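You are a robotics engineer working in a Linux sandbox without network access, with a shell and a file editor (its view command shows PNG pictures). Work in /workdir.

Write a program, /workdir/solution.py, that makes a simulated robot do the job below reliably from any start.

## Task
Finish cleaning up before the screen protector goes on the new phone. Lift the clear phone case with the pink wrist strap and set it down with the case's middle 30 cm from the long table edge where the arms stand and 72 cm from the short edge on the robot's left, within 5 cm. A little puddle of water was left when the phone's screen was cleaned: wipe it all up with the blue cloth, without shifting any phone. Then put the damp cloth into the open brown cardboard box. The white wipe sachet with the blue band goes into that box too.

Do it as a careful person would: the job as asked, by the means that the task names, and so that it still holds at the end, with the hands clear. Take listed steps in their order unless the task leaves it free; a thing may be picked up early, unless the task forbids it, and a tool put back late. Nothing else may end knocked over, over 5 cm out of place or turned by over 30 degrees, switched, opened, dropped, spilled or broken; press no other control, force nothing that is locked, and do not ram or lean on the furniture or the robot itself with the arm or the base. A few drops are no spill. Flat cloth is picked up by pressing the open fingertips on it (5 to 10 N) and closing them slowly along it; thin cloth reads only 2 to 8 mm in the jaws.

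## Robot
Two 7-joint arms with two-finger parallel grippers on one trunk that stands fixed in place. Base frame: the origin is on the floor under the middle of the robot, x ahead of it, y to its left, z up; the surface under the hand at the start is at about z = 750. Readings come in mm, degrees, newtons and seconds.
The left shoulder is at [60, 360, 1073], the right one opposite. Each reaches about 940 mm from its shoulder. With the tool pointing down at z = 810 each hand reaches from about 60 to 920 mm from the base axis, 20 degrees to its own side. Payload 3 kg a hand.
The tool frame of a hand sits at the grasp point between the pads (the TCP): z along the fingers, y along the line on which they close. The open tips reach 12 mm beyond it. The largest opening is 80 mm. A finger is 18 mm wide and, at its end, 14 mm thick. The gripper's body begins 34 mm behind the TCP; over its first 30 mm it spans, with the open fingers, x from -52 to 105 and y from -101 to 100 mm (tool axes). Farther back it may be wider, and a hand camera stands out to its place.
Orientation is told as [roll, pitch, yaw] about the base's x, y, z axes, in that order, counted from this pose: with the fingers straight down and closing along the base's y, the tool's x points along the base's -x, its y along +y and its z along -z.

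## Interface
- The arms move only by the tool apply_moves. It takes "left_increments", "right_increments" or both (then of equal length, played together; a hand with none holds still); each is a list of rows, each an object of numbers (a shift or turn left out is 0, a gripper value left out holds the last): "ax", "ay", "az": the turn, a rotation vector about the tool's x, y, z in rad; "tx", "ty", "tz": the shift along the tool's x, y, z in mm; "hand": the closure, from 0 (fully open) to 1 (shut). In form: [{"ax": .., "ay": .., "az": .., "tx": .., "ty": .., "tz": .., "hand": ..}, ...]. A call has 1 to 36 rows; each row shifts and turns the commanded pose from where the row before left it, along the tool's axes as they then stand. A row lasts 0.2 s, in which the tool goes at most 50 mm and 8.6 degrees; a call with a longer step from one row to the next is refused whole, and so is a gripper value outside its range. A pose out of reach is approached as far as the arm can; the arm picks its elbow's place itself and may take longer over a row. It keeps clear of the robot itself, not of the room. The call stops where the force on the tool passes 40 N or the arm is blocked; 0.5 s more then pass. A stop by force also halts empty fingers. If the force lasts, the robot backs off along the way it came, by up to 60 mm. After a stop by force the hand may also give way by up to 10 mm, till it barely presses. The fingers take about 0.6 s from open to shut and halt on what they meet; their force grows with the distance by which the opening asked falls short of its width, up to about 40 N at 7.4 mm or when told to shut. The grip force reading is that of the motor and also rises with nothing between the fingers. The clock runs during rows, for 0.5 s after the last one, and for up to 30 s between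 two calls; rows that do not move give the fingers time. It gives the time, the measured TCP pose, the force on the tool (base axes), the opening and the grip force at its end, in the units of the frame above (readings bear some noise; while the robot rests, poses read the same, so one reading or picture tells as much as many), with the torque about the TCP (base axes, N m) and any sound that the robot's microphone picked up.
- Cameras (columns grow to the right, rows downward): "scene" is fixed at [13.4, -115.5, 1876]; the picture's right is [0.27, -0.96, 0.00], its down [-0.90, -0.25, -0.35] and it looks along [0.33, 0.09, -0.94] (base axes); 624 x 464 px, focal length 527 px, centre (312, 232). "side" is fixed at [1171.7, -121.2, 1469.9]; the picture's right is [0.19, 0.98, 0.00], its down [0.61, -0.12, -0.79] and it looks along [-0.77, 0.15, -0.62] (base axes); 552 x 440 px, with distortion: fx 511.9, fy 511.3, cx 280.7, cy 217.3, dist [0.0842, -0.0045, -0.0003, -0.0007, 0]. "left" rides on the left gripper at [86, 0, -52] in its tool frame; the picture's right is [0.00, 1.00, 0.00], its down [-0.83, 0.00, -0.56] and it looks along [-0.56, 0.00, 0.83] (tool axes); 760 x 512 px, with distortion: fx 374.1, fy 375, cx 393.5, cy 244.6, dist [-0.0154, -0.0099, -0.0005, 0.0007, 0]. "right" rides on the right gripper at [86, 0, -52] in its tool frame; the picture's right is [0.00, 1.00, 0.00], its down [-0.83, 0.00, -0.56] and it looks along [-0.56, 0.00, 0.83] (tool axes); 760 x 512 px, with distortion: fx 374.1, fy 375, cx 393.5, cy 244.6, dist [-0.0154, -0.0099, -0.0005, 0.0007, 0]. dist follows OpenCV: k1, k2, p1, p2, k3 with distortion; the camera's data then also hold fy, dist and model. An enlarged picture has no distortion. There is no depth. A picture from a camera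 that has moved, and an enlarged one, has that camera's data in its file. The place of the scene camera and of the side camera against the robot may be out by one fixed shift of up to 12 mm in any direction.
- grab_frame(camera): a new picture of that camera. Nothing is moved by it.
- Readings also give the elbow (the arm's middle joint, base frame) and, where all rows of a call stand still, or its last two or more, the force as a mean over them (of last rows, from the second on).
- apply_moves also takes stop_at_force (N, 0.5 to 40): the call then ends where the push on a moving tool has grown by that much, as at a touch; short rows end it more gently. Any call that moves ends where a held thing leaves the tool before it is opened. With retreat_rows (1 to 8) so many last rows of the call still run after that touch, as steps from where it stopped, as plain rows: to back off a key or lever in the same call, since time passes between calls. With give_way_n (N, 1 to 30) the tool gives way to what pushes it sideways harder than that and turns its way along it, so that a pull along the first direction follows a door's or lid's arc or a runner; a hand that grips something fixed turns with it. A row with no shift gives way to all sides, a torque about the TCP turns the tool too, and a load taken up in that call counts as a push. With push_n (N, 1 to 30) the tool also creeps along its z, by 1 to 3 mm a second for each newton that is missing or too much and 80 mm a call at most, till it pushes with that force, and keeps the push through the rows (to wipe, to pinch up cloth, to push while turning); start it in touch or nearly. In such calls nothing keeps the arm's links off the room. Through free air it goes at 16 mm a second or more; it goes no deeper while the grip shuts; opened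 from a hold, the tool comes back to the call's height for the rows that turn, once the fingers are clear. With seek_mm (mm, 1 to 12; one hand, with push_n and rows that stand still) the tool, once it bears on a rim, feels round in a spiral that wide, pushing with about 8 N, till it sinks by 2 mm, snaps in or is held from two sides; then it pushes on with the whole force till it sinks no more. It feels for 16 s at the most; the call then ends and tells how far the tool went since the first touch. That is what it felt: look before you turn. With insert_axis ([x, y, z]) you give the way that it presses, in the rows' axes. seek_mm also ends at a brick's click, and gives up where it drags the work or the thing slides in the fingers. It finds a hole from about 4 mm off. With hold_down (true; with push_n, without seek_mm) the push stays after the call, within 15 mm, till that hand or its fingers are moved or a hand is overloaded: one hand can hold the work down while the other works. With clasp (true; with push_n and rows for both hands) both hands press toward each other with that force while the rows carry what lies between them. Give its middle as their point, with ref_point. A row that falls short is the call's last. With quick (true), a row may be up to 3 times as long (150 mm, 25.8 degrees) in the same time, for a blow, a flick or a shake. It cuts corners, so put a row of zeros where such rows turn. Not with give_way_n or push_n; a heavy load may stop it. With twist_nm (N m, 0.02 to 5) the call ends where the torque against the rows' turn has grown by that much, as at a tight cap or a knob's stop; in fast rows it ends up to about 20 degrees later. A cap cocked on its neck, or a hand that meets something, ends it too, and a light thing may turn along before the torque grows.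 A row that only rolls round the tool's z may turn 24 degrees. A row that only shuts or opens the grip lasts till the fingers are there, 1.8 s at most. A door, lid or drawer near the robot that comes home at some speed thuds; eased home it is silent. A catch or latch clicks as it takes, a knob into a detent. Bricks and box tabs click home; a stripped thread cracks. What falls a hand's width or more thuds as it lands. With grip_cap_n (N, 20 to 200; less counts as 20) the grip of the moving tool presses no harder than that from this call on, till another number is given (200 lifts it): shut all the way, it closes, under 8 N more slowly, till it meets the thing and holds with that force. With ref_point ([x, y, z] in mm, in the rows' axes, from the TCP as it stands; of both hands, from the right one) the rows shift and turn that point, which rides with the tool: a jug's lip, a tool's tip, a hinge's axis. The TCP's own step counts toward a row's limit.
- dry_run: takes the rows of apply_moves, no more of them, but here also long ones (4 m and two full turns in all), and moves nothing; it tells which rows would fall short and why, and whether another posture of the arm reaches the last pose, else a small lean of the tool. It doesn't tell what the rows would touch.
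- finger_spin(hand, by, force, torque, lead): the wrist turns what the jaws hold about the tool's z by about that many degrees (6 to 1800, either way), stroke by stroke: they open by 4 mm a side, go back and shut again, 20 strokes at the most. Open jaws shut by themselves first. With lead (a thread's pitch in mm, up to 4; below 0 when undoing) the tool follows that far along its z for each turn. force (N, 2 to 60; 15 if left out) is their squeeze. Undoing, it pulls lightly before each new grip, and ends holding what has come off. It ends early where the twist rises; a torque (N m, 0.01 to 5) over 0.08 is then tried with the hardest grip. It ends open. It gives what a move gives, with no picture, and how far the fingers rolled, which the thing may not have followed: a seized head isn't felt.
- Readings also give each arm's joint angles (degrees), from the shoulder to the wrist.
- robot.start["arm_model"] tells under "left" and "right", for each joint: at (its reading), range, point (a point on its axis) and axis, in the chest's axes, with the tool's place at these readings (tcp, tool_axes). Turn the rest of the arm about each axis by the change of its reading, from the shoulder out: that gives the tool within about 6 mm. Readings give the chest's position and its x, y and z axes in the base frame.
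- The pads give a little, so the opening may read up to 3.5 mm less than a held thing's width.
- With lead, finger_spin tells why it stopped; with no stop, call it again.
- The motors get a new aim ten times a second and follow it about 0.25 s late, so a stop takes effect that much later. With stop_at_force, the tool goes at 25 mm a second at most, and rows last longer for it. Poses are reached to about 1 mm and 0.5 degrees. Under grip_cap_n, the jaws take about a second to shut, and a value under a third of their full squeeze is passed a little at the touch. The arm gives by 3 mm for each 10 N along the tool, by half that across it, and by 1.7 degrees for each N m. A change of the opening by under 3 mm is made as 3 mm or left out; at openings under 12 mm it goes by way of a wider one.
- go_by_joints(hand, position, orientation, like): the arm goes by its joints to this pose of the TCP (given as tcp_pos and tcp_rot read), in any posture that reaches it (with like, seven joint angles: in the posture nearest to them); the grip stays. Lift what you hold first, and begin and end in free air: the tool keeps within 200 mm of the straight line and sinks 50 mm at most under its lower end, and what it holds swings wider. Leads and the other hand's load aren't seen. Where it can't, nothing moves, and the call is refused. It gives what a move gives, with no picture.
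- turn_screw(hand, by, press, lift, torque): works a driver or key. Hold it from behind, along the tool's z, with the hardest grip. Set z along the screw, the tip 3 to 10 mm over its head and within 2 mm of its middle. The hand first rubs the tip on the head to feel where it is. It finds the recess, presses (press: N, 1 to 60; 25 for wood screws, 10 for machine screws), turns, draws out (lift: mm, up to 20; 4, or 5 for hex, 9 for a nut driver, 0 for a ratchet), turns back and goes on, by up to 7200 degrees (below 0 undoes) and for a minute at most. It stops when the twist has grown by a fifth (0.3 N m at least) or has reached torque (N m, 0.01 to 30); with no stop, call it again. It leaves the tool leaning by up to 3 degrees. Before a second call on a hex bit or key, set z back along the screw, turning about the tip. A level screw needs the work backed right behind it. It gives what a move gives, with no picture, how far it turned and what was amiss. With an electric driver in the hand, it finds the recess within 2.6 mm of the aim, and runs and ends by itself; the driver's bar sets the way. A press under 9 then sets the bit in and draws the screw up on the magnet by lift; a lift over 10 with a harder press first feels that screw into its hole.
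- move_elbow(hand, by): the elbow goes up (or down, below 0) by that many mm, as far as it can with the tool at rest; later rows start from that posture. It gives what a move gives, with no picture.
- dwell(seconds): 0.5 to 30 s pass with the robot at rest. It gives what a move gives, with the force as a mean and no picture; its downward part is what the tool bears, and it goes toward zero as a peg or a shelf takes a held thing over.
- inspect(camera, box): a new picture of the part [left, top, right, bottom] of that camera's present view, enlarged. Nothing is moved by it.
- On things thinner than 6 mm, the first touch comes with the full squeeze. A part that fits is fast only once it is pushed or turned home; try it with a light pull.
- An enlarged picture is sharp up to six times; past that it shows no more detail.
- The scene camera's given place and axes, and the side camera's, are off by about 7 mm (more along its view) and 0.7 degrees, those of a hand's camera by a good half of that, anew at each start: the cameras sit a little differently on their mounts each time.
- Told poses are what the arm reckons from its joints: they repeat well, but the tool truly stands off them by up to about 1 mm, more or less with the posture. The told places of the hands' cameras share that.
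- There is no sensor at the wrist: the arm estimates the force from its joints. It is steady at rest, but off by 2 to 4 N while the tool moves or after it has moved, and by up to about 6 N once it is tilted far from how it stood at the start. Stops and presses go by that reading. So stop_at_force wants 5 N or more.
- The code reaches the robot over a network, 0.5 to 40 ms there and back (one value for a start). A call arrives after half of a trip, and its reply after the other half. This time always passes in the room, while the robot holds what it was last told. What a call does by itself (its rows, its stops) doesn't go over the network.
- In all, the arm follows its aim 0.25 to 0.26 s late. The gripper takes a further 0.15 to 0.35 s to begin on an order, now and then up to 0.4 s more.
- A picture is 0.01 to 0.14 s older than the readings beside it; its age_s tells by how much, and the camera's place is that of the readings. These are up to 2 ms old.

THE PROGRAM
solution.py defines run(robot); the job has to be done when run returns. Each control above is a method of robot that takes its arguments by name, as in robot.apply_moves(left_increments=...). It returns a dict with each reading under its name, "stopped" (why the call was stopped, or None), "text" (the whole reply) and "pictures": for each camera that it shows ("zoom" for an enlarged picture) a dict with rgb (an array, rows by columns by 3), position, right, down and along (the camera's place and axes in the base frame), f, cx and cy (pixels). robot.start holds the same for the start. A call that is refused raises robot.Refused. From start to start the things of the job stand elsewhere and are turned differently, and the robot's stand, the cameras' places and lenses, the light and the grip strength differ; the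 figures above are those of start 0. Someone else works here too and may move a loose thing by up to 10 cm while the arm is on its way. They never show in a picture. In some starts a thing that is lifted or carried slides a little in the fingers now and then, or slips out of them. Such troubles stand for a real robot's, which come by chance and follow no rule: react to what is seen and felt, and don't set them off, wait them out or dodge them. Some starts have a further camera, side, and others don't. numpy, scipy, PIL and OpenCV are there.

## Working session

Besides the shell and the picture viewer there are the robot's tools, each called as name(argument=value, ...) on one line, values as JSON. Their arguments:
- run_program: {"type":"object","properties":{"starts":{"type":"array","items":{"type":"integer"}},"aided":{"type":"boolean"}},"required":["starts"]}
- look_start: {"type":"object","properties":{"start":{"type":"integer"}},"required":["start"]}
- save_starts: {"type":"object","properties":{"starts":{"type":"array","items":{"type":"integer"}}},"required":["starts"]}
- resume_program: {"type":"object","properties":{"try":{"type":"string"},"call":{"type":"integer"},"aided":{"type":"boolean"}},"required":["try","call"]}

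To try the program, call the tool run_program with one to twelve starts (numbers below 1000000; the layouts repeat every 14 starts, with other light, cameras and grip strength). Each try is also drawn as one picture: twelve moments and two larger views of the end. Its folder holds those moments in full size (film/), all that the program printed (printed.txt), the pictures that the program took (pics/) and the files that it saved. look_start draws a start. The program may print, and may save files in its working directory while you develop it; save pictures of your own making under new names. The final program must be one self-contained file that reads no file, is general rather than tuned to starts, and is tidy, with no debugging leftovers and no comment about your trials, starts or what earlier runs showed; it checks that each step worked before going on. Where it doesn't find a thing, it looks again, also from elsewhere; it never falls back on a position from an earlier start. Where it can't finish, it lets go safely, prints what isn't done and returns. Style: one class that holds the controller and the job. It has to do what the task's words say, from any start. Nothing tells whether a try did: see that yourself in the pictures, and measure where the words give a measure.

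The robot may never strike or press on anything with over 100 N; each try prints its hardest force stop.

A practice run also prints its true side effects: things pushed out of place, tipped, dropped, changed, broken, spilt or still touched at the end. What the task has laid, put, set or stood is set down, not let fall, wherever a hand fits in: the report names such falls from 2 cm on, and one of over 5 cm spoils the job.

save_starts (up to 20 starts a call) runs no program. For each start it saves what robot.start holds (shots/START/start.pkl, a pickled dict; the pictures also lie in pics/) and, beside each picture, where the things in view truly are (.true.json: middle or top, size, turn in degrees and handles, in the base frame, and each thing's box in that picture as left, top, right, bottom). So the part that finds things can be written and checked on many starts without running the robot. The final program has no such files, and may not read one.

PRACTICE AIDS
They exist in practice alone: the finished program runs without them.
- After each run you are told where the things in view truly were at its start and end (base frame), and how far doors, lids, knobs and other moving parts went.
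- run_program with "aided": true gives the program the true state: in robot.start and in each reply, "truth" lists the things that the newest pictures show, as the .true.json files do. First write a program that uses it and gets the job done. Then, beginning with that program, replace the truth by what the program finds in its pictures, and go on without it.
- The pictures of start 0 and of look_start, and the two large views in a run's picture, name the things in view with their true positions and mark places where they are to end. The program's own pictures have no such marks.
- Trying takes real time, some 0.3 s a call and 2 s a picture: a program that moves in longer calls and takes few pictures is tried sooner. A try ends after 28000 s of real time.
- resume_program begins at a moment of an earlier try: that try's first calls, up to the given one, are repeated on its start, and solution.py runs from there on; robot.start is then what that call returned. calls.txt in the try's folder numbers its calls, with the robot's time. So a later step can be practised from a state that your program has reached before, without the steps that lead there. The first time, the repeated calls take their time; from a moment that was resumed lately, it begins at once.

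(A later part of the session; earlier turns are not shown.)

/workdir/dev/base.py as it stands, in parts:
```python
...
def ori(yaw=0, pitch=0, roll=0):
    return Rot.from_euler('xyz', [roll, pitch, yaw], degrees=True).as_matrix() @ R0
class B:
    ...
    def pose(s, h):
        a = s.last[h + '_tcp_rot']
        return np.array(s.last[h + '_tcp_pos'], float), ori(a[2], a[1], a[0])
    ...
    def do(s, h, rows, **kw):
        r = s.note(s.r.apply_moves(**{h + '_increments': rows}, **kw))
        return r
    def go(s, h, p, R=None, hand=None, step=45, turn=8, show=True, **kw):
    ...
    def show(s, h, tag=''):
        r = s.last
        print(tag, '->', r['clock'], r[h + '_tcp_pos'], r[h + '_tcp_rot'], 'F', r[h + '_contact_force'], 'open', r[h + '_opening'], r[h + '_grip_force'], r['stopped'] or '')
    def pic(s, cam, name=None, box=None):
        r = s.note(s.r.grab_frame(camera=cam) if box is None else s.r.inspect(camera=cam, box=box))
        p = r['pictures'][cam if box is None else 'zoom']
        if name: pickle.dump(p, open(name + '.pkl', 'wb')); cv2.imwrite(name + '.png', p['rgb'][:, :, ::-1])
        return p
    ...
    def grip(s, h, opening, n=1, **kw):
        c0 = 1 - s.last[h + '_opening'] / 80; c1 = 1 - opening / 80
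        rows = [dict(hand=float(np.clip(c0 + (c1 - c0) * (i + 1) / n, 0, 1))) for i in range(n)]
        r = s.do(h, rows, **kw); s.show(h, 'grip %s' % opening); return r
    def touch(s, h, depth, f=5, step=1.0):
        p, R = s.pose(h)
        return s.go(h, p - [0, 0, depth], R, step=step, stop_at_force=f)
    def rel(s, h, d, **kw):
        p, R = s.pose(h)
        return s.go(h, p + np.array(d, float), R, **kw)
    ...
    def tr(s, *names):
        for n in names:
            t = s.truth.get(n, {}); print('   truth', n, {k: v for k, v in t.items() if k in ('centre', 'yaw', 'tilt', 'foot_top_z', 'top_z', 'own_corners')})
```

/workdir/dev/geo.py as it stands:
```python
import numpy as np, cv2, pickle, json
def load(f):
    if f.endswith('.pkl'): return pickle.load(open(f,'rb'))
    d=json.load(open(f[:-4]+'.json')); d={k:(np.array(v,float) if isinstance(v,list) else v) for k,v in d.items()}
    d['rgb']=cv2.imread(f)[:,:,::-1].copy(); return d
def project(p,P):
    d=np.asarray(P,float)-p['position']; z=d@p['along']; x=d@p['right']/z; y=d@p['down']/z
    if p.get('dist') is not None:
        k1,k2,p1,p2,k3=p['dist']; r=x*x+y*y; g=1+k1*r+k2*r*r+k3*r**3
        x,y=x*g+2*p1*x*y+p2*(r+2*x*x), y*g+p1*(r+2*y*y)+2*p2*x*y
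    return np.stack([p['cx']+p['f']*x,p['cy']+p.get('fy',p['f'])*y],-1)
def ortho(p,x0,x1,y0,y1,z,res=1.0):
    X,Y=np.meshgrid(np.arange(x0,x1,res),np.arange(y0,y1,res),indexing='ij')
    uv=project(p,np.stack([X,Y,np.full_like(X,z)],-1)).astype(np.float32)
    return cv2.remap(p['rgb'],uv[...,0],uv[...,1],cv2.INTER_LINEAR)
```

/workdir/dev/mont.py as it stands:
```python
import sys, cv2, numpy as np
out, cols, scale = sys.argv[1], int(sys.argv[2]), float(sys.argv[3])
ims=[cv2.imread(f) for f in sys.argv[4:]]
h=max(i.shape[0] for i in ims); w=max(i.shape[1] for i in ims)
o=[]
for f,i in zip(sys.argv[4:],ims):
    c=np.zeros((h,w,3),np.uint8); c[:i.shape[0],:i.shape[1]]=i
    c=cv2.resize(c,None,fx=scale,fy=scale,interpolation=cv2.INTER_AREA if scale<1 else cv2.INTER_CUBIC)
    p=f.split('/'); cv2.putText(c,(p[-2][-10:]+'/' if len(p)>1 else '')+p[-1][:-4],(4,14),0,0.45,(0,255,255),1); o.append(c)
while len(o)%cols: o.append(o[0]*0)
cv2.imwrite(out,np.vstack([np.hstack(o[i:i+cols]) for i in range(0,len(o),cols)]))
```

resume_program(try="004_start0", call=57, aided=true)

```text
start 0: the program ran to its end; ended at 124 s after 30 calls; force stops 0; side effects: none; picture: runs/006_start0/film.png
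truly, at the start (base frame, mm): clear phone case middle [572.0, 334.0, 758.0], turned -133.0 degrees; clear middle patch top [500.0, -270.0, 750.0], turned -90.0 degrees; wet wipe sachet middle [282.0, -119.0, 751.0], turned -116.0 degrees; open cardboard box middle [573.0, -20.0, 815.0], turned -90.0 degrees; microfibre cloth middle [344.0, 318.0, 751.0], its own corners [[262.0, 388.0, 751.0], [274.0, 241.0, 751.0], [421.0, 249.0, 751.0], [409.0, 396.0, 751.0]], 100% lying open; felt squeegee middle [759.0, -185.0, 753.0], turned -78.0 degrees; screen protector middle [536.0, 354.0, 751.0], turned -170.0 degrees; backing film middle [540.0, 355.0, 751.0], turned -170.0 degrees; paper sleeve middle [534.0, 369.0, 752.0]; strap collar middle [647.0, 258.0, 756.0], turned to -0.8 degrees (shut -95.0, open 95.0); wrist strap middle [643.0, 203.0, 754.0]; new phone middle [400.0, 150.0, 755.0], turned -90.0 degrees; fitting tray middle [785.0, -20.0, 756.0], turned -2.0 degrees
truly, at the end (base frame, mm): clear phone case middle [493.0, -276.0, 756.0], turned -96.0 degrees; clear middle patch top [500.0, -270.0, 750.0], turned -90.0 degrees; wet wipe sachet middle [338.0, -54.0, 751.0], turned -108.0 degrees; open cardboard box middle [573.0, -9.0, 815.0], turned -92.0 degrees; microfibre cloth middle [576.0, -11.0, 768.0], its own corners [[506.0, 38.0, 757.0], [521.0, -40.0, 758.0], [640.0, -32.0, 781.0], [624.0, -14.0, 758.0]], 44% lying open; strap collar middle [600.0, -273.0, 756.0], turned to 0.1 degrees (shut -95.0, open 95.0); wrist strap middle [651.0, -271.0, 754.0]; felt squeegee middle [759.0, -185.0, 753.0], turned -78.0 degrees; new phone middle [400.0, 150.0, 755.0], turned -90.0 degrees; screen protector middle [536.0, 354.0, 752.0], turned -170.0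 degrees; backing film middle [540.0, 355.0, 751.0], turned -170.0 degrees; paper sleeve middle [534.0, 369.0, 752.0]; dry wipe sachet middle [835.0, 155.0, 751.0], turned -100.0 degrees; fitting tray middle [785.0, -20.0, 756.0], turned -2.0 degrees; silicone phone case middle [800.0, 325.0, 755.0], turned -9.0 degrees; blue phone middle [800.0, 325.0, 755.0], turned -9.0 degrees
truly, parts that move: strap collar turns from -95 (shut) to 95 (open) degrees: -0.8 at the start, -0.8 to 0.1 on the way, 0.1 at the end; strap ring turns from -55 (shut) to 105 (open) degrees: 53.8 at the start, 53.8 to 53.8 on the way, 53.8 at the end
, 751.0], 'yaw': -108.0, 'tilt': 0, 'foot_top_z': [750.0, 753.0]}
go [329. -66. 768.] -> 95.3 [329.3, -65.9, 768.4] [0.3, -0.2, -17.6] F [0.2, 0.2, 1.0] open 75.0 0.2 
go [329.3 -65.9 756.4] -> 97.5 [329.8, -65.5, 762.7] [0.2, -0.2, -17.6] F [0.2, 0.4, 1.6] open 75.0 0.0 stopped in row 8 (right hand): the force on the tool changed by as much as was asked; the commanded pose now lies on the row's line, as far along as the tool got
 -> 98.7 [329.8, -65.5, 762.6] [0.1, -0.2, -17.6] F [0.1, 0.6, 4.2] open 75.0 0.0 
grip 0 -> 100.4 [329.5, -65.9, 762.6] [0.1, -0.4, -17.6] F [1.0, -0.5, 3.8] open 54.1 18.5 
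 -> 101.9 [329.5, -65.9, 762.6] [0.1, -0.4, -17.6] F [0.5, -0.5, 4.7] open 54.1 19.0 
   truth wet wipe sachet {'centre': [333.0, -67.0, 752.0], 'yaw': -108.0, 'tilt': 0, 'foot_top_z': [750.0, 753.0]}
go [329.5 -65.9 802.6] -> 103.3 [330.0, -66.7, 801.9] [0.3, -0.4, -17.6] F [-0.7, 0.2, -0.2] open 54.1 19.5 
   truth wet wipe sachet {'centre': [333.0, -67.0, 791.0], 'yaw': -108.0, 'tilt': 0, 'foot_top_z': [789.0, 792.0]}
go [330.  -66.7 961.9] -> 105.3 [331.0, -66.1, 961.0] [0.2, -0.1, -17.9] F [0.1, -0.6, 0.0] open 29.3 0.1 stopped in row 4 (right hand): the held thing left the tool; the commanded pose is now the measured one
   truth wet wipe sachet {'centre': [338.0, -54.0, 751.0], 'yaw': -108.0, 'tilt': 0, 'foot_top_z': [750.0, 753.0]}
go [573  -9 960] -> 107.0 [573.3, -9.6, 959.9] [-0.1, 0.3, 0.1] F [-0.6, 0.0, 0.1] open 0.0 18.0 
go [573  -9 860] -> 108.9 [573.0, -7.9, 860.3] [0.0, -0.3, 0.0] F [-0.5, -0.5, 1.3] open 0.0 18.5 
   truth wet wipe sachet {'centre': [338.0, -54.0, 751.0], 'yaw': -108.0, 'tilt': 0, 'foot_top_z': [750.0, 753.0]}
grip 75 -> 110.5 [573.1, -8.0, 860.2] [0.0, -0.3, 0.0] F [-0.5, -0.5, 1.1] open 74.6 0.0 
go [ 573   -9 1050] -> 113.1 [572.4, -9.7, 1049.9] [0.1, -0.1, 0.0] F [-1.9, 0.0, 0.5] open 74.6 0.1 
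   truth wet wipe sachet {'centre': [338.0, -54.0, 751.0], 'yaw': -108.0, 'tilt': 0, 'foot_top_z': [750.0, 753.0]}
go [ 600 -180 1100] -> 114.5 [599.9, -180.1, 1100.5] [0.2, 0.0, 0.0] F [-1.7, 1.2, 0.4] open 74.6 0.0 
go [ 600  150 1100] -> 117.6 [599.5, 149.6, 1100.2] [0.1, -56.1, -90.2] F [-1.1, 1.5, -2.4] open 80.0 0.0 
go [ 600 -180 1100] -> 118.3 [600.0, -180.0, 1100.3] [0.0, 0.0, 0.0] F [-1.6, 0.7, 0.3] open 74.6 0.1 
go [ 600 -180 1100] -> 121.2 [600.4, -180.3, 1099.4] [0.2, 0.1, 90.2] F [0.4, 0.4, 0.8] open 74.6 0.1 
go [ 600 -180 1100] -> 124.2 [600.5, -180.1, 1099.6] [0.0, -0.1, 179.8] F [-1.4, 0.2, 0.6] open 74.6 0.1
```

```bash
cd /workdir/runs/006_start0; cut -c1-200 printed.txt | head -9; python3 ../../dev/mont.py ../../view/a.png 3 0.8 s0.png s1.png s2.png h0.png h1.png h2.png
```

```text
go [ 450  400 1100] -> 90.0 [450.4, 400.3, 1099.4] [-0.4, -0.2, -0.1] F [-0.9, -1.4, 0.9] open 80.0 0.1 
go [ 282. -119.  900.] -> 91.3 [282.2, -118.9, 900.3] [-0.1, -0.2, -25.9] F [-1.6, 0.0, 0.8] open 75.0 0.0 
   truth wet wipe sachet {'centre': [282.0, -119.0, 751.0], 'yaw': -116.0, 'tilt': 0, 'foot_top_z': [750.0, 753.0]}
go [ 282. -119.  850.] -> 92.3 [281.9, -118.9, 849.9] [0.2, 0.2, -25.8] F [0.8, 0.6, 1.2] open 75.0 0.0 
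   truth wet wipe sachet {'centre': [282.0, -119.0, 751.0], 'yaw': -116.0, 'tilt': 0, 'foot_top_z': [750.0, 753.0]}
go [ 282. -119.  800.] -> 93.5 [281.7, -119.7, 800.6] [-0.2, -0.2, -26.3] F [0.4, -0.2, 1.0] open 75.0 0.1 
   truth wet wipe sachet {'centre': [329.0, -66.0, 751.0], 'yaw': -108.0, 'tilt': 0, 'foot_top_z': [750.0, 753.0]}
go [329. -66. 790.] -> 94.4 [328.6, -65.5, 789.1] [-0.2, 0.3, -18.1] F [-1.0, 0.1, 0.8] open 75.0 0.1 
   truth wet wipe sachet {'centre': [334.0, -61.0, 751.0], 'yaw': -108.0, 'tilt': 0, 'foot_top_z': [750.0, 753.0]}
```

View /workdir/view/a.png

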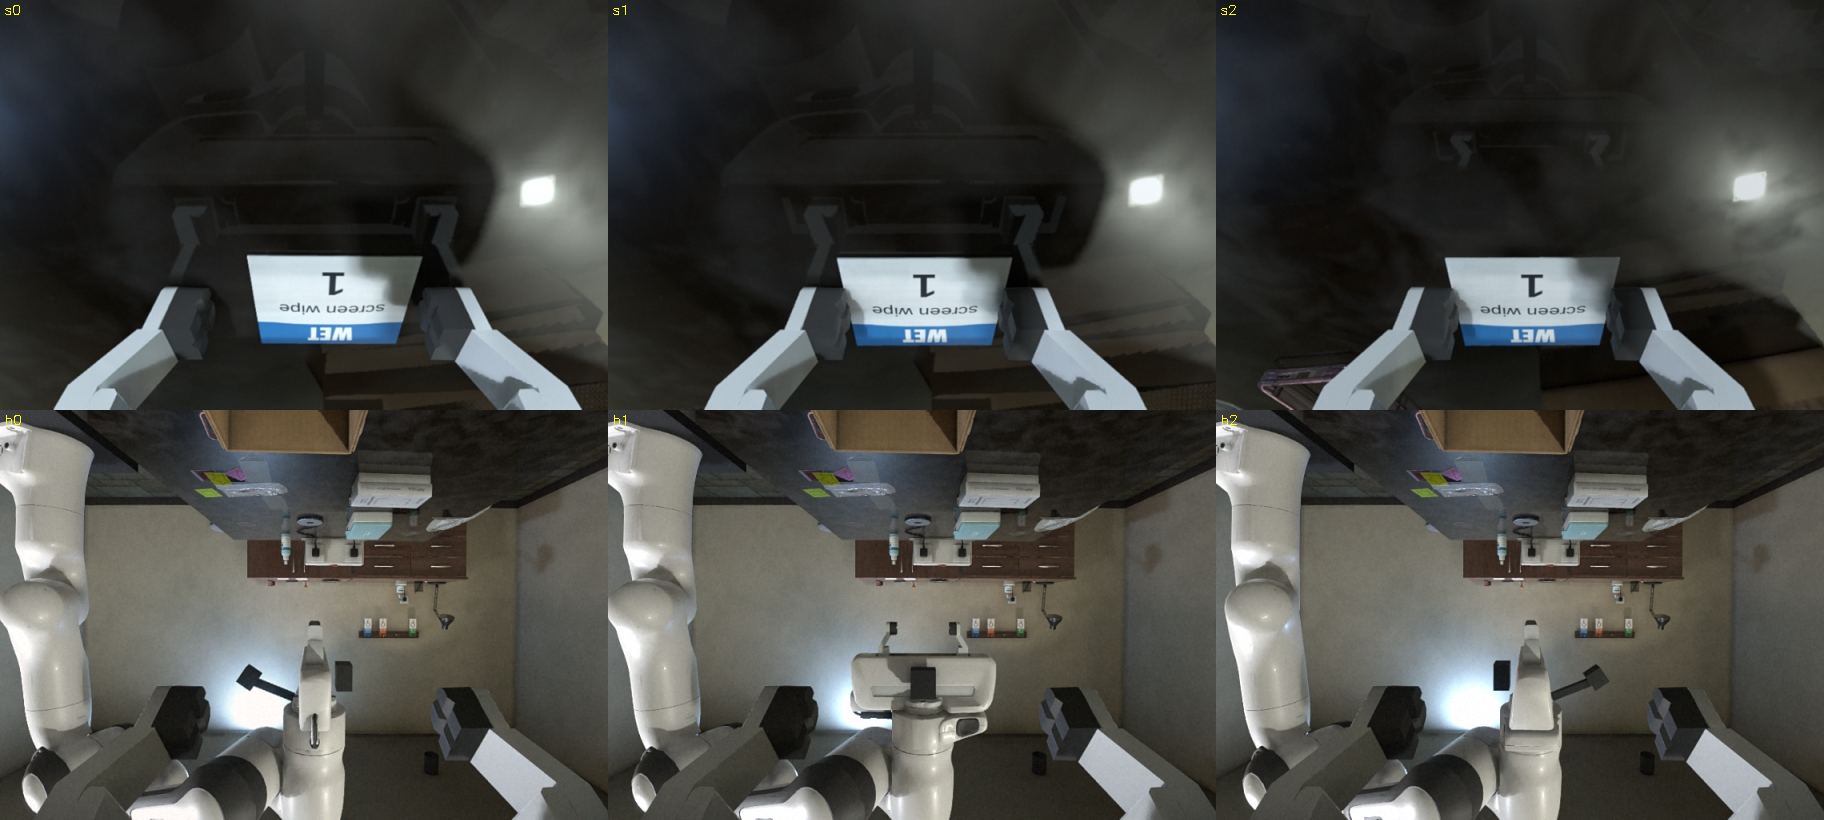

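```bash
cd /workdir; python3 - <<'E'
import sys; sys.path.insert(0,'dev')
from geo import *
o=[]
for i,ax in ((0,0),(1,1)):
    p=load(f'runs/006_start0/h{i}.pkl'); t,R=pickle.load(open(f'runs/006_start0/h{i}_pose.pkl','rb'))
    res=0.4
    A,Z=np.meshgrid(np.arange(-130,130,res),np.arange(-240,30,res))
    L=np.zeros(A.shape+(3,)); L[...,ax]=A; L[...,2]=Z
    uv=project(p,t+L@R.T).astype(np.float32)
    im=cv2.remap(p['rgb'],uv[...,0],uv[...,1],cv2.INTER_CUBIC)[:,:,::-1].copy()
    for a in range(-120,130,20):
        x=int((a+130)/res); cv2.line(im,(x,0),(x,12),(0,255,255),1); cv2.putText(im,str(a),(x-12,24),0,0.35,(0,255,255),1)
        for z in range(-240,30,20): cv2.circle(im,(x,int((z+240)/res)),1,(0,0,255),-1)
    for z in range(-220,30,20): cv2.putText(im,str(z),(0,int((z+240)/res)+4),0,0.35,(0,255,255),1)
    o.append(im)
cv2.imwrite('view/a.png',np.hstack(o))
E
```

```text
(no output)
```

View /workdir/view/a.png

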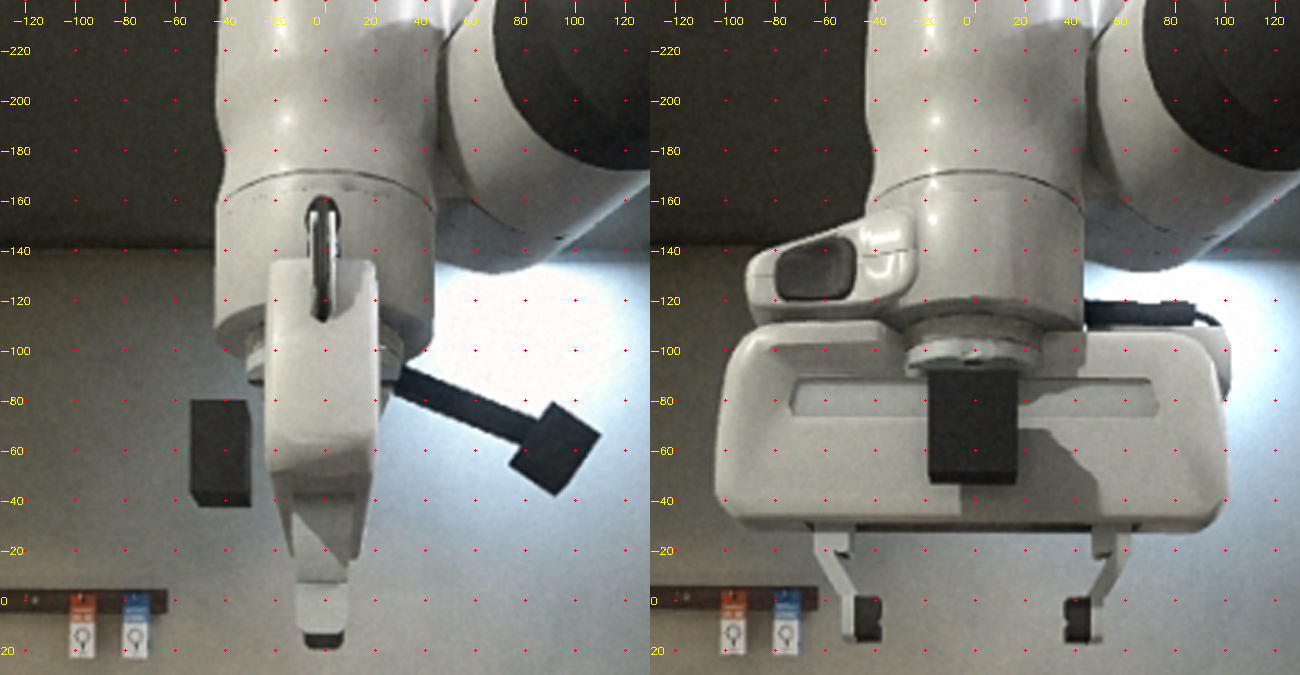

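```bash
cd /workdir; cat > dev/fit.py <<'E'
import numpy as np
from scipy.spatial.transform import Rotation as Rot
from scipy.optimize import differential_evolution
R0=np.diag([-1.,1,-1])
def blk(x0,x1,y0,y1,z0,z1,s=8):
    g=np.stack(np.meshgrid(*[np.linspace(a,b,max(2,int(np.ceil((b-a)/s))+1)) for a,b in((x0,x1),(y0,y1),(z0,z1))],indexing='ij'),-1).reshape(-1,3)
    on=((g[:,0]==x0)|(g[:,0]==x1)).astype(int)+((g[:,1]==y0)|(g[:,1]==y1))+((g[:,2]==z0)|(g[:,2]==z1))
    return g[on>=1]
a=np.linspace(0,2*np.pi,24)
cyl=np.concatenate([np.stack([45*np.cos(a),45*np.sin(a),np.full_like(a,z)],1) for z in range(-105,-260,-12)])
H=np.concatenate([blk(-20,20,-102,102,-108,-33),blk(-53,-28,-16,16,-80,-37),blk(74,108,-14,14,-80,-41),blk(25,80,-6,6,-92,-62),blk(-10,10,-58,58,-33,-5),blk(-9,9,-50,50,-5,12),cyl])
def clear(P,L,W,top=130):
    dx=np.abs(P[:,0])-W/2; dy=np.abs(P[:,1])-L/2
    inside=np.maximum(dx,dy)
    h=P[:,2]-top
    d=np.where(inside<0,np.hypot(-inside,np.maximum(h,0)),np.where(h>0,h,np.maximum(h,-inside)))
    return min(d.min(),P[:,2].min())
for m in (4,8,12):
  for tiltmax in (0.1,20,35,50):
    def f(v):
        R=Rot.from_euler('z',v[0],degrees=True).as_matrix()@Rot.from_euler('xy',v[1:3],degrees=True).as_matrix()@R0
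        c=clear(H@R.T+v[3:6],202,143)
        t=np.degrees(np.arccos(-R[2,2]))
        return v[5]+30*max(0,m-c)+10*max(0,t-tiltmax)
    r=differential_evolution(f,[(-90,90),(-tiltmax,tiltmax),(-tiltmax,tiltmax),(-70,70),(-100,100),(12,130)],seed=1,maxiter=150,popsize=15,tol=1e-4)
    print(m,tiltmax,np.round(r.x),round(r.fun))
E
time python3 dev/fit.py
```

```text
4 0.1 [ 29.   0.   0.   1.   0. 101.] 101
4 20 [-27.  13.  15.  -4.  24.  80.] 80
4 35 [-22.  26.  24.  -3.  47.  74.] 74
4 50 [ 29.  37.  26. -35.  40.  77.] 77
8 0.1 [ -4.   0.  -0. -34.   5. 105.] 105
8 20 [ 24. -15.  13.   2. -29.  85.] 85
8 35 [-23.  21.  18.   1.  43.  82.] 82
8 50 [-24.  21.  18.   0.  43.  81.] 81
12 0.1 [-30.   0.  -0.   1.   1. 109.] 109
12 20 [-23.  15.  13.   0.  34.  90.] 90
12 35 [-22.  18.  15.  -1.  37.  89.] 89
12 50 [-22.  18.  16.  -2.  38.  89.] 89
real	0m21.083s
user	0m21.072s
sys	0m0.096s
```

```bash
cd /workdir; cat > dev/e4.py <<'E'
def run(robot):
    b = B(robot); L = 'left'; Rr = 'right'
    b.go(L, [450, 400, 1100], ori(0))
    for k in range(3):
        for z in (900, 800, 790, 785):
            c = np.array(b.truth['wet wipe sachet']['centre']); yaw = b.truth['wet wipe sachet']['yaw'] + 90
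            b.go(Rr, [c[0], c[1], z], ori(yaw), hand=1 - 75 / 80)
        b.go(Rr, [c[0], c[1], 767], ori(yaw), step=20)
        b.touch(Rr, 12)
        b.do(Rr, [dict()] * 3, push_n=3); b.show(Rr)
        b.grip(Rr, 0, 1, grip_cap_n=20); b.tr('wet wipe sachet')
        b.rel(Rr, [0, 0, 200], step=15);  b.tr('wet wipe sachet')
        if b.last['right_opening'] > 45: break
    b.go(Rr, [573, -9, 960], ori(0), step=20)
    b.go(Rr, [573, -9, 857], ori(0), step=15); b.tr('wet wipe sachet')
    b.grip(Rr, 70); b.do(Rr, [dict()] * 3); print(b.last['text'][-300:])
    b.go(Rr, [573, -9, 1050], ori(0)); b.pic(Rr, 's4'); b.tr('wet wipe sachet')
E
cat dev/base.py dev/e4.py > solution.py
```

```text
(no output)
```

resume_program(try="004_start0", call=57, aided=true)

```text
start 0: the program ran to its end; ended at 111 s after 16 calls; force stops 1, the hardest at 40 N; side effects: none; picture: runs/007_start0/film.png
truly, at the start (base frame, mm): clear phone case middle [572.0, 334.0, 758.0], turned -133.0 degrees; clear middle patch top [500.0, -270.0, 750.0], turned -90.0 degrees; wet wipe sachet middle [282.0, -119.0, 751.0], turned -116.0 degrees; open cardboard box middle [573.0, -20.0, 815.0], turned -90.0 degrees; microfibre cloth middle [344.0, 318.0, 751.0], its own corners [[262.0, 388.0, 751.0], [274.0, 241.0, 751.0], [421.0, 249.0, 751.0], [409.0, 396.0, 751.0]], 100% lying open; felt squeegee middle [759.0, -185.0, 753.0], turned -78.0 degrees; screen protector middle [536.0, 354.0, 751.0], turned -170.0 degrees; backing film middle [540.0, 355.0, 751.0], turned -170.0 degrees; paper sleeve middle [534.0, 369.0, 752.0]; strap collar middle [647.0, 258.0, 756.0], turned to -0.8 degrees (shut -95.0, open 95.0); wrist strap middle [643.0, 203.0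, 754.0]; new phone middle [400.0, 150.0, 755.0], turned -90.0 degrees; fitting tray middle [785.0, -20.0, 756.0], turned -2.0 degrees
truly, at the end (base frame, mm): clear phone case middle [493.0, -276.0, 756.0], turned -96.0 degrees; clear middle patch top [500.0, -270.0, 750.0], turned -90.0 degrees; wet wipe sachet middle [334.0, -61.0, 751.0], turned -108.0 degrees; open cardboard box middle [573.0, -9.0, 815.0], turned -92.0 degrees; microfibre cloth middle [576.0, -11.0, 768.0], its own corners [[506.0, 38.0, 757.0], [521.0, -40.0, 758.0], [640.0, -32.0, 781.0], [624.0, -14.0, 758.0]], 44% lying open; paper sleeve middle [534.0, 369.0, 752.0]; screen protector middle [536.0, 354.0, 752.0], turned -170.0 degrees; backing film middle [540.0, 355.0, 751.0], turned -170.0 degrees; fitting tray middle [785.0, -20.0, 756.0], turned -2.0 degrees; new phone middle [400.0, 150.0, 755.0], turned -90.0 degrees; felt squeegee middle [759.0, -185.0, 753.0], turned -78.0 degrees; strap collar middle [600.0, -273.0, 756.0], turned to 0.1 degrees (shut -95.0, open 95.0); strap ring middle [582.0, -280.0, 756.0], turned to 53.8 degrees (shut -55.0, open 105.0); wrist strap middle [651.0, -271.0, 754.0]; dry wipe sachet middle [835.0, 155.0, 751.0], turned -100.0 degrees
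truly, parts that move: strap collar turns from -95 (shut) to 95 (open) degrees: -0.8 at the start, -0.8 to 0.1 on the way, 0.1 at the end; strap ring turns from -55 (shut) to 105 (open) degrees: 53.8 at the start, 53.8 to 53.8 on the way, 53.8 at the end
go [ 450  400 1100] -> 90.0 [450.6, 399.9, 1098.4] [-0.5, -0.1, -0.1] F [-0.8, -1.7, 0.7] open 80.0 0.1 
go [ 282. -119.  900.] -> 91.3 [282.0, -118.6, 900.5] [-0.1, -0.2, -26.1] F [-1.4, 0.0, 0.8] open 75.0 0.1 
go [ 282. -119.  800.] -> 92.8 [281.5, -119.3, 799.6] [0.3, 0.2, -25.9] F [-0.8, 1.3, 1.8] open 75.0 0.0 
go [326. -69. 790.] -> 93.7 [326.4, -69.0, 789.9] [-0.4, 0.0, -18.0] F [-0.3, -0.9, 0.0] open 75.0 0.1 
go [334. -61. 785.] -> 94.4 [333.8, -61.1, 785.4] [-0.3, 0.0, -18.1] F [-0.6, 0.3, 0.6] open 75.0 0.0 
go [334. -61. 767.] -> 95.1 [333.5, -60.6, 766.6] [0.4, -0.1, -18.0] F [0.4, 0.0, 0.9] open 75.0 0.0 
go [333.5 -60.6 754.6] -> 96.8 [333.9, -60.6, 762.7] [0.4, -0.1, -18.1] F [0.5, -0.2, 1.1] open 75.0 0.1 stopped in row 6 (right hand): the force on the tool changed by as much as was asked; the commanded pose now lies on the row's line, as far along as the tool got
 -> 97.9 [333.9, -60.5, 762.6] [0.2, -0.1, -18.1] F [0.5, -0.2, 3.7] open 75.0 0.0 
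grip 0 -> 99.4 [334.4, -60.4, 762.8] [-0.2, -0.1, -17.9] F [-0.9, -0.4, 3.2] open 55.0 0.2 stopped in row 1 (right hand): the force on the tool passed its limit at 40 N (the readings are from after the stop); the commanded pose is now the measured one
   truth wet wipe sachet {'centre': [334.0, -61.0, 754.0], 'yaw': -108.0, 'tilt': 8, 'foot_top_z': [749.0, 759.0]}
go [334.4 -60.4 962.8] -> 102.7 [334.0, -61.2, 962.3] [0.0, -0.1, -17.9] F [0.1, 0.5, 0.5] open 55.0 0.1 
   truth wet wipe sachet {'centre': [334.0, -61.0, 751.0], 'yaw': -108.0, 'tilt': 0, 'foot_top_z': [750.0, 753.0]}
go [573  -9 960] -> 105.8 [573.7, -9.0, 959.8] [0.0, 0.0, 0.2] F [-2.1, -0.2, 1.8] open 55.0 0.0 
go [573  -9 857] -> 107.8 [572.5, -8.3, 857.5] [0.1, -0.1, 0.1] F [-1.3, -1.0, 0.7] open 55.0 0.1 
   truth wet wipe sachet {'centre': [334.0, -61.0, 751.0], 'yaw': -108.0, 'tilt': 0, 'foot_top_z': [750.0, 753.0]}
grip 70 -> 108.9 [572.6, -8.3, 857.6] [0.1, -0.1, 0.1] F [-0.9, -1.1, 0.6] open 70.1 0.0 
ht_joint angles: [-2.5, 36.9, 39.4, 109.9, -32.8, 44.7, 55.2]
right_elbow: [303.0, -318.0, 1287.3]
right joints allow a turn about the tool's z of: [120.0, -280.0]
chest position: [-0.0, 0.1, 1073.2]
chest axes: [[1.0, 0.0, 0.0], [0.0, 1.0, 0.0], [0.0, 0.0, 1.0]]
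stops so far: 1, the hardest at 40 N
go [ 573   -9 1050] -> 111.5 [573.1, -9.0, 1049.4] [0.1, 0.1, -0.4] F [-0.1, 0.2, 0.3] open 70.1 0.1 
   truth wet wipe sachet {'centre': [334.0, -61.0, 751.0], 'yaw': -108.0, 'tilt': 0, 'foot_top_z': [750.0, 753.0]}
```

```bash
cd /workdir; cut -c1-170 runs/007_start0/printed.txt | head -24
```

```text
go [ 450  400 1100] -> 90.0 [450.6, 399.9, 1098.4] [-0.5, -0.1, -0.1] F [-0.8, -1.7, 0.7] open 80.0 0.1 
go [ 282. -119.  900.] -> 91.3 [282.0, -118.6, 900.5] [-0.1, -0.2, -26.1] F [-1.4, 0.0, 0.8] open 75.0 0.1 
go [ 282. -119.  800.] -> 92.8 [281.5, -119.3, 799.6] [0.3, 0.2, -25.9] F [-0.8, 1.3, 1.8] open 75.0 0.0 
go [326. -69. 790.] -> 93.7 [326.4, -69.0, 789.9] [-0.4, 0.0, -18.0] F [-0.3, -0.9, 0.0] open 75.0 0.1 
go [334. -61. 785.] -> 94.4 [333.8, -61.1, 785.4] [-0.3, 0.0, -18.1] F [-0.6, 0.3, 0.6] open 75.0 0.0 
go [334. -61. 767.] -> 95.1 [333.5, -60.6, 766.6] [0.4, -0.1, -18.0] F [0.4, 0.0, 0.9] open 75.0 0.0 
go [333.5 -60.6 754.6] -> 96.8 [333.9, -60.6, 762.7] [0.4, -0.1, -18.1] F [0.5, -0.2, 1.1] open 75.0 0.1 stopped in row 6 (right hand): the force on the tool changed by a
 -> 97.9 [333.9, -60.5, 762.6] [0.2, -0.1, -18.1] F [0.5, -0.2, 3.7] open 75.0 0.0 
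grip 0 -> 99.4 [334.4, -60.4, 762.8] [-0.2, -0.1, -17.9] F [-0.9, -0.4, 3.2] open 55.0 0.2 stopped in row 1 (right hand): the force on the tool passed its limit at 40 N (
   truth wet wipe sachet {'centre': [334.0, -61.0, 754.0], 'yaw': -108.0, 'tilt': 8, 'foot_top_z': [749.0, 759.0]}
go [334.4 -60.4 962.8] -> 102.7 [334.0, -61.2, 962.3] [0.0, -0.1, -17.9] F [0.1, 0.5, 0.5] open 55.0 0.1 
   truth wet wipe sachet {'centre': [334.0, -61.0, 751.0], 'yaw': -108.0, 'tilt': 0, 'foot_top_z': [750.0, 753.0]}
go [573  -9 960] -> 105.8 [573.7, -9.0, 959.8] [0.0, 0.0, 0.2] F [-2.1, -0.2, 1.8] open 55.0 0.0 
go [573  -9 857] -> 107.8 [572.5, -8.3, 857.5] [0.1, -0.1, 0.1] F [-1.3, -1.0, 0.7] open 55.0 0.1 
   truth wet wipe sachet {'centre': [334.0, -61.0, 751.0], 'yaw': -108.0, 'tilt': 0, 'foot_top_z': [750.0, 753.0]}
grip 70 -> 108.9 [572.6, -8.3, 857.6] [0.1, -0.1, 0.1] F [-0.9, -1.1, 0.6] open 70.1 0.0 
ht_joint angles: [-2.5, 36.9, 39.4, 109.9, -32.8, 44.7, 55.2]
right_elbow: [303.0, -318.0, 1287.3]
right joints allow a turn about the tool's z of: [120.0, -280.0]
chest position: [-0.0, 0.1, 1073.2]
chest axes: [[1.0, 0.0, 0.0], [0.0, 1.0, 0.0], [0.0, 0.0, 1.0]]
stops so far: 1, the hardest at 40 N
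go [ 573   -9 1050] -> 111.5 [573.1, -9.0, 1049.4] [0.1, 0.1, -0.4] F [-0.1, 0.2, 0.3] open 70.1 0.1 
   truth wet wipe sachet {'centre': [334.0, -61.0, 751.0], 'yaw': -108.0, 'tilt': 0, 'foot_top_z': [750.0, 753.0]}
```

```bash
cd /workdir; cat > dev/e5.py <<'E'
def run(robot):
    b = B(robot); L = 'left'; Rr = 'right'
    b.go(Rr, [600, -100, 1100], ori(90), hand=1 - 40 / 80)
    Rl = Rot.from_euler('z', -90, degrees=True).as_matrix() @ ori(0, -56)
    cam = np.array([600, 110, 1090]); 
    b.go(L, cam - Rl @ np.array([86., 0, -52]), Rl)
    b.pic(L, 'h0', [330, 190, 460, 280]); pickle.dump(b.pose(Rr), open('h0_pose.pkl', 'wb'))
    b.pic(Rr, 'h2', [230, 320, 400, 460])
    b.go(Rr, [600, -100, 1100], ori(40))
    b.pic(L, 'h1', [330, 190, 460, 280]); pickle.dump(b.pose(Rr), open('h1_pose.pkl', 'wb'))
E
cat dev/base.py dev/e5.py > solution.py
```

```text
(no output)
```

run_program(starts=[0])

```text
start 0: the program ran to its end; ended at 9 s after 6 calls; force stops 0; side effects: none; picture: runs/008_start0/film.png
truly, at the start (base frame, mm): clear phone case middle [572.0, 334.0, 758.0], turned -133.0 degrees; clear middle patch top [500.0, -270.0, 750.0], turned -90.0 degrees; wet wipe sachet middle [282.0, -119.0, 751.0], turned -116.0 degrees; open cardboard box middle [573.0, -20.0, 815.0], turned -90.0 degrees; microfibre cloth middle [344.0, 318.0, 751.0], its own corners [[262.0, 388.0, 751.0], [274.0, 241.0, 751.0], [421.0, 249.0, 751.0], [409.0, 396.0, 751.0]], 100% lying open; felt squeegee middle [759.0, -185.0, 753.0], turned -78.0 degrees; screen protector middle [536.0, 354.0, 751.0], turned -170.0 degrees; backing film middle [540.0, 355.0, 751.0], turned -170.0 degrees; paper sleeve middle [534.0, 369.0, 752.0]; strap collar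 middle [647.0, 258.0, 756.0], turned to -0.8 degrees (shut -95.0, open 95.0); wrist strap middle [643.0, 203.0, 754.0]; new phone middle [400.0, 150.0, 755.0], turned -90.0 degrees; fitting tray middle [785.0, -20.0, 756.0], turned -2.0 degrees
truly, at the end (base frame, mm): clear phone case middle [572.0, 334.0, 758.0], turned -133.0 degrees; clear middle patch top [500.0, -270.0, 750.0], turned -90.0 degrees; wet wipe sachet middle [282.0, -119.0, 751.0], turned -116.0 degrees; open cardboard box middle [573.0, -20.0, 815.0], turned -90.0 degrees; microfibre cloth middle [344.0, 318.0, 751.0], its own corners [[262.0, 388.0, 751.0], [274.0, 241.0, 751.0], [421.0, 249.0, 751.0], [409.0, 396.0, 751.0]], 100% lying open; felt squeegee middle [759.0, -185.0, 753.0], turned -78.0 degrees; fitting tray middle [785.0, -20.0, 756.0], turned -2.0 degrees; new phone volume up key middle [448.0, 112.0, 756.0], slid to -0.0 (shut 0.0, open 1.0); new phone volume down key middle [433.0, 112.0, 756.0], slid to -0.0 (shut 0.0, open 1.0); wrist strap middle [643.0, 203.0, 754.0]; new phone power key middle [412.0, 112.0, 756.0], slid to -0.0 (shut 0.0, open 1.0); new phone middle [400.0, 150.0, 755.0], turned -90.0 degrees; strap collar middle [647.0, 258.0, 756.0], turned to -0.8 degrees (shut -95.0, open 95.0)
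truly, parts that move: strap collar turns from -95 (shut) to 95 (open) degrees: -0.8 at the start, -0.8 to -0.8 on the way, -0.8 at the end; new phone volume up key slides from 0 (shut) to 1 (open) mm: -0 at the start, -0 to -0 on the way, -0 at the end; new phone volume down key slides from 0 (shut) to 1 (open) mm: -0 at the start, -0 to -0 on the way, -0 at the end; new phone power key slides from 0 (shut) to 1 (open) mm: -0 at the start, -0 to -0 on the way, -0 at the end
go [ 600 -100 1100] -> 3.0 [600.0, -99.6, 1100.9] [-0.1, 0.0, 90.1] F [-0.5, 0.2, 1.5] open 40.0 0.0 
go [ 600.    18.8 1132.2] -> 6.8 [600.3, 19.2, 1132.2] [0.3, -55.9, -90.4] F [-1.7, 0.9, -2.3] open 80.0 0.1 
go [ 600 -100 1100] -> 8.8 [600.3, -99.9, 1099.8] [0.0, 0.2, 40.1] F [-0.5, -0.2, 0.9] open 40.0 0.1
```

```bash
cd /workdir/runs/008_start0; python3 ../../dev/mont.py ../../view/a.png 3 0.8 h0.png h1.png h2.png
```

```text
(no output)
```

View /workdir/view/a.png

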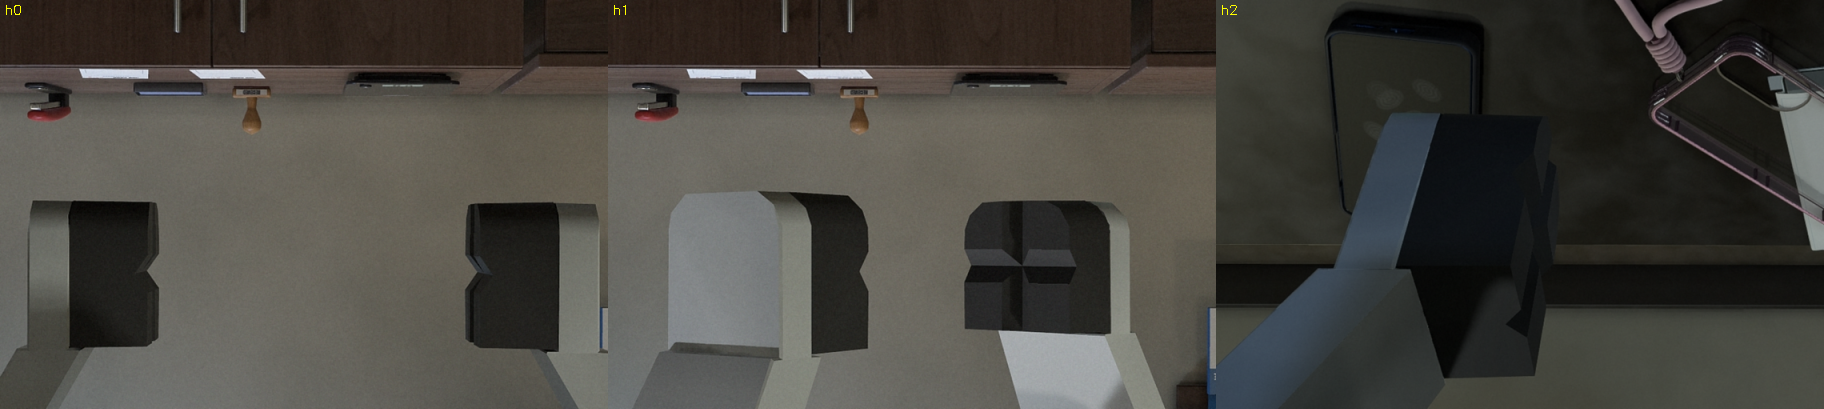

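```bash
cd /workdir; cat > dev/e6.py <<'E'
def run(robot):
    b = B(robot); h = 'right'; S = 'wet wipe sachet'
    def where():
        t = b.truth[S]; p, R = b.pose(h)
        return 'rel %s tilt %s ft %s open %s gf %s' % (np.round(R.T @ (np.array(t['centre']) - p), 1), t['tilt'], t['foot_top_z'], b.last[h + '_opening'], b.last[h + '_grip_force'])
    for k, (axis, push, n) in enumerate([(90, 8, 8), (0, 8, 8), (90, 8, 1), (0, 8, 1), (90, 3, 8), (0, 3, 8), (90, 12, 8), (0, 12, 8)]):
        W = 55 if axis == 90 else 50
        for z in (800, 785, 772, 766):
            c = np.array(b.truth[S]['centre']); yaw = (b.truth[S]['yaw'] + axis + 80) % 180 - 80
            b.go(h, [c[0], c[1], z], ori(yaw), hand=1 - (W + 14) / 80, show=False)
        b.do(h, [dict()] * 5, push_n=push); b.show(h, '== %d axis %d push %d n %d' % (k, axis, push, n)); print('  tq', b.last[h + '_ft_torque'], where())
        if n == 1: b.grip(h, 0, 1, grip_cap_n=20, push_n=push)
        else: b.grip(h, W - 5, n, grip_cap_n=20, push_n=push)
        print('  ', where())
        r = b.rel(h, [0, 0, 30], step=8, show=False); print('  ', where(), r['stopped'])
        r = b.rel(h, [0, 0, 100], step=35, show=False); print('  ', where(), r['stopped'])
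        p, R = b.pose(h)
        r = b.go(h, [335, -318, 765], step=30, show=False); print('  ', where(), r['stopped'])
        b.do(h, [dict(hand=1 - (W + 14) / 80)])
E
cat dev/base.py dev/e6.py > solution.py
```

```text
(no output)
```

run_program(starts=[2], aided=true)

```text
start 2: the program ran to its end; ended at 113 s after 80 calls; force stops 10, the hardest at 40 N; side effects: none; picture: runs/009_start2/film.png
truly, at the start (base frame, mm): clear phone case middle [572.0, 234.0, 758.0], turned -133.0 degrees; clear middle patch top [500.0, -370.0, 750.0], turned -90.0 degrees; wet wipe sachet middle [335.0, -318.0, 751.0], turned -86.0 degrees; open cardboard box middle [536.0, -150.0, 815.0], turned -175.0 degrees; microfibre cloth middle [344.0, 218.0, 751.0], its own corners [[262.0, 288.0, 751.0], [274.0, 141.0, 751.0], [421.0, 149.0, 751.0], [409.0, 296.0, 751.0]], 100% lying open; strap collar middle [647.0, 158.0, 756.0], turned to -0.8 degrees (shut -95.0, open 95.0); wrist strap middle [643.0, 103.0, 754.0]; screen protector middle [536.0, 254.0, 751.0], turned -170.0 degrees; backing film middle [540.0, 255.0, 751.0], turned -170.0 degrees; paper sleeve middle [534.0, 269.0, 752.0]
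truly, at the end (base frame, mm): clear phone case middle [572.0, 234.0, 758.0], turned -133.0 degrees; clear middle patch top [500.0, -370.0, 750.0], turned -90.0 degrees; wet wipe sachet middle [335.0, -319.0, 751.0], turned -86.0 degrees; open cardboard box middle [536.0, -150.0, 815.0], turned -175.0 degrees; microfibre cloth middle [344.0, 218.0, 751.0], its own corners [[262.0, 288.0, 751.0], [274.0, 141.0, 751.0], [421.0, 149.0, 751.0], [409.0, 296.0, 751.0]], 100% lying open; card holder middle [461.0, -557.0, 752.0], turned -92.0 degrees; new phone middle [400.0, 50.0, 755.0], turned -90.0 degrees; felt squeegee middle [759.0, -285.0, 753.0], turned -78.0 degrees; strap collar middle [647.0, 158.0, 756.0], turned to -0.8 degrees (shut -95.0, open 95.0); wrist strap middle [643.0, 103.0, 754.0]; screen protector middle [536.0, 254.0, 751.0], turned -170.0 degrees; backing film middle [540.0, 255.0, 751.0], turned -170.0 degrees; paper sleeve middle [534.0, 269.0, 752.0]
truly, parts that move: strap collar turns from -95 (shut) to 95 (open) degrees: -0.8 at the start, -0.8 to -0.8 on the way, -0.8 at the end
ommanded pose is now the measured one
   rel [-0.7  0.5 10.4] tilt 4 ft [749.0, 756.0] open 53.1 gf 2.7
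   rel [-0.8  0.6 41.5] tilt 0 ft [750.0, 753.0] open 56.0 gf 0.2 None
   rel [ -0.2   0.4 141.5] tilt 0 ft [750.0, 753.0] open 56.0 gf 0.1 None
   rel [-1.1 -0.9 14.1] tilt 0 ft [750.0, 753.0] open 56.0 gf 0.1 None
== 5 axis 0 push 3 n 8 -> 76.1 [334.4, -319.2, 762.4] [0.2, -0.2, 94.1] F [-0.1, -0.6, 1.8] open 64.1 0.2 
  tq [0.15, -0.25, 0.16] rel [-0.1 -0.7 11.4] tilt 0 ft [750.0, 753.0] open 64.1 gf 0.2
grip 45 -> 77.0 [334.3, -319.1, 762.3] [0.0, -0.1, 94.1] F [-0.4, -0.9, 2.8] open 58.9 0.0 stopped in row 2 (right hand): the force on the tool passed its limit at 40 N (the readings are from after the stop); the commanded pose is now the measured one
   rel [-0.  -0.7 11.3] tilt 0 ft [750.0, 753.0] open 58.9 gf 0.0
   rel [-0.3 -0.  41.6] tilt 0 ft [750.0, 753.0] open 62.1 gf 0.1 None
   rel [ -0.   -0.9 141.3] tilt 0 ft [750.0, 753.0] open 62.1 gf 0.1 None
   rel [ 0.9  1.  13.1] tilt 0 ft [750.0, 753.0] open 62.1 gf 0.1 None
== 6 axis 90 push 12 n 8 -> 90.4 [334.7, -318.5, 762.4] [0.0, 0.0, 4.0] F [1.0, -0.5, 9.4] open 69.0 0.0 
  tq [0.16, -0.03, -0.01] rel [-0.3 -0.5 11.4] tilt 0 ft [750.0, 753.0] open 69.0 gf 0.0
grip 50 -> 92.4 [335.0, -319.2, 762.4] [0.0, 0.0, 4.1] F [0.3, -0.8, 0.0] open 54.8 1.5 stopped in row 6 (right hand): the force on the tool passed its limit at 40 N (the readings are from after the stop); the commanded pose is now the measured one
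   rel [-0.   0.2 10.4] tilt 1 ft [750.0, 753.0] open 54.8 gf 1.5
   rel [-0.4  0.1 10.7] tilt 1 ft [779.0, 783.0] open 54.8 gf 1.4 None
   rel [ 0.4 -0.7 11.4] tilt 1 ft [880.0, 883.0] open 54.8 gf 1.2 None
   rel [-0.5  0.2 10.1] tilt 1 ft [752.0, 755.0] open 54.8 gf 1.4 None
== 7 axis 0 push 12 n 8 -> 105.4 [334.8, -318.9, 762.3] [0.0, -0.1, 93.9] F [-0.4, 0.8, 9.3] open 63.8 0.1 
  tq [0.04, -0.2, 0.03] rel [ 0.1 -0.2 11.3] tilt 0 ft [750.0, 753.0] open 63.8 gf 0.1
grip 45 -> 106.4 [335.3, -318.4, 762.4] [0.0, 0.0, 94.1] F [0.3, -1.9, 0.1] open 58.6 2.2 stopped in row 3 (right hand): the force on the tool passed its limit at 40 N (the readings are from after the stop); the commanded pose is now the measured one
   rel [ 0.6  0.3 11.4] tilt 0 ft [750.0, 753.0] open 58.6 gf 2.2
   rel [ 0.   0.4 40.7] tilt 0 ft [750.0, 753.0] open 59.2 gf 0.0 None
   rel [  1.2   1.1 141.4] tilt 0 ft [750.0, 753.0] open 59.2 gf 0.0 None
   rel [ 0.6 -0.5 13.6] tilt 0 ft [750.0, 753.0] open 59.2 gf 0.0 None
```

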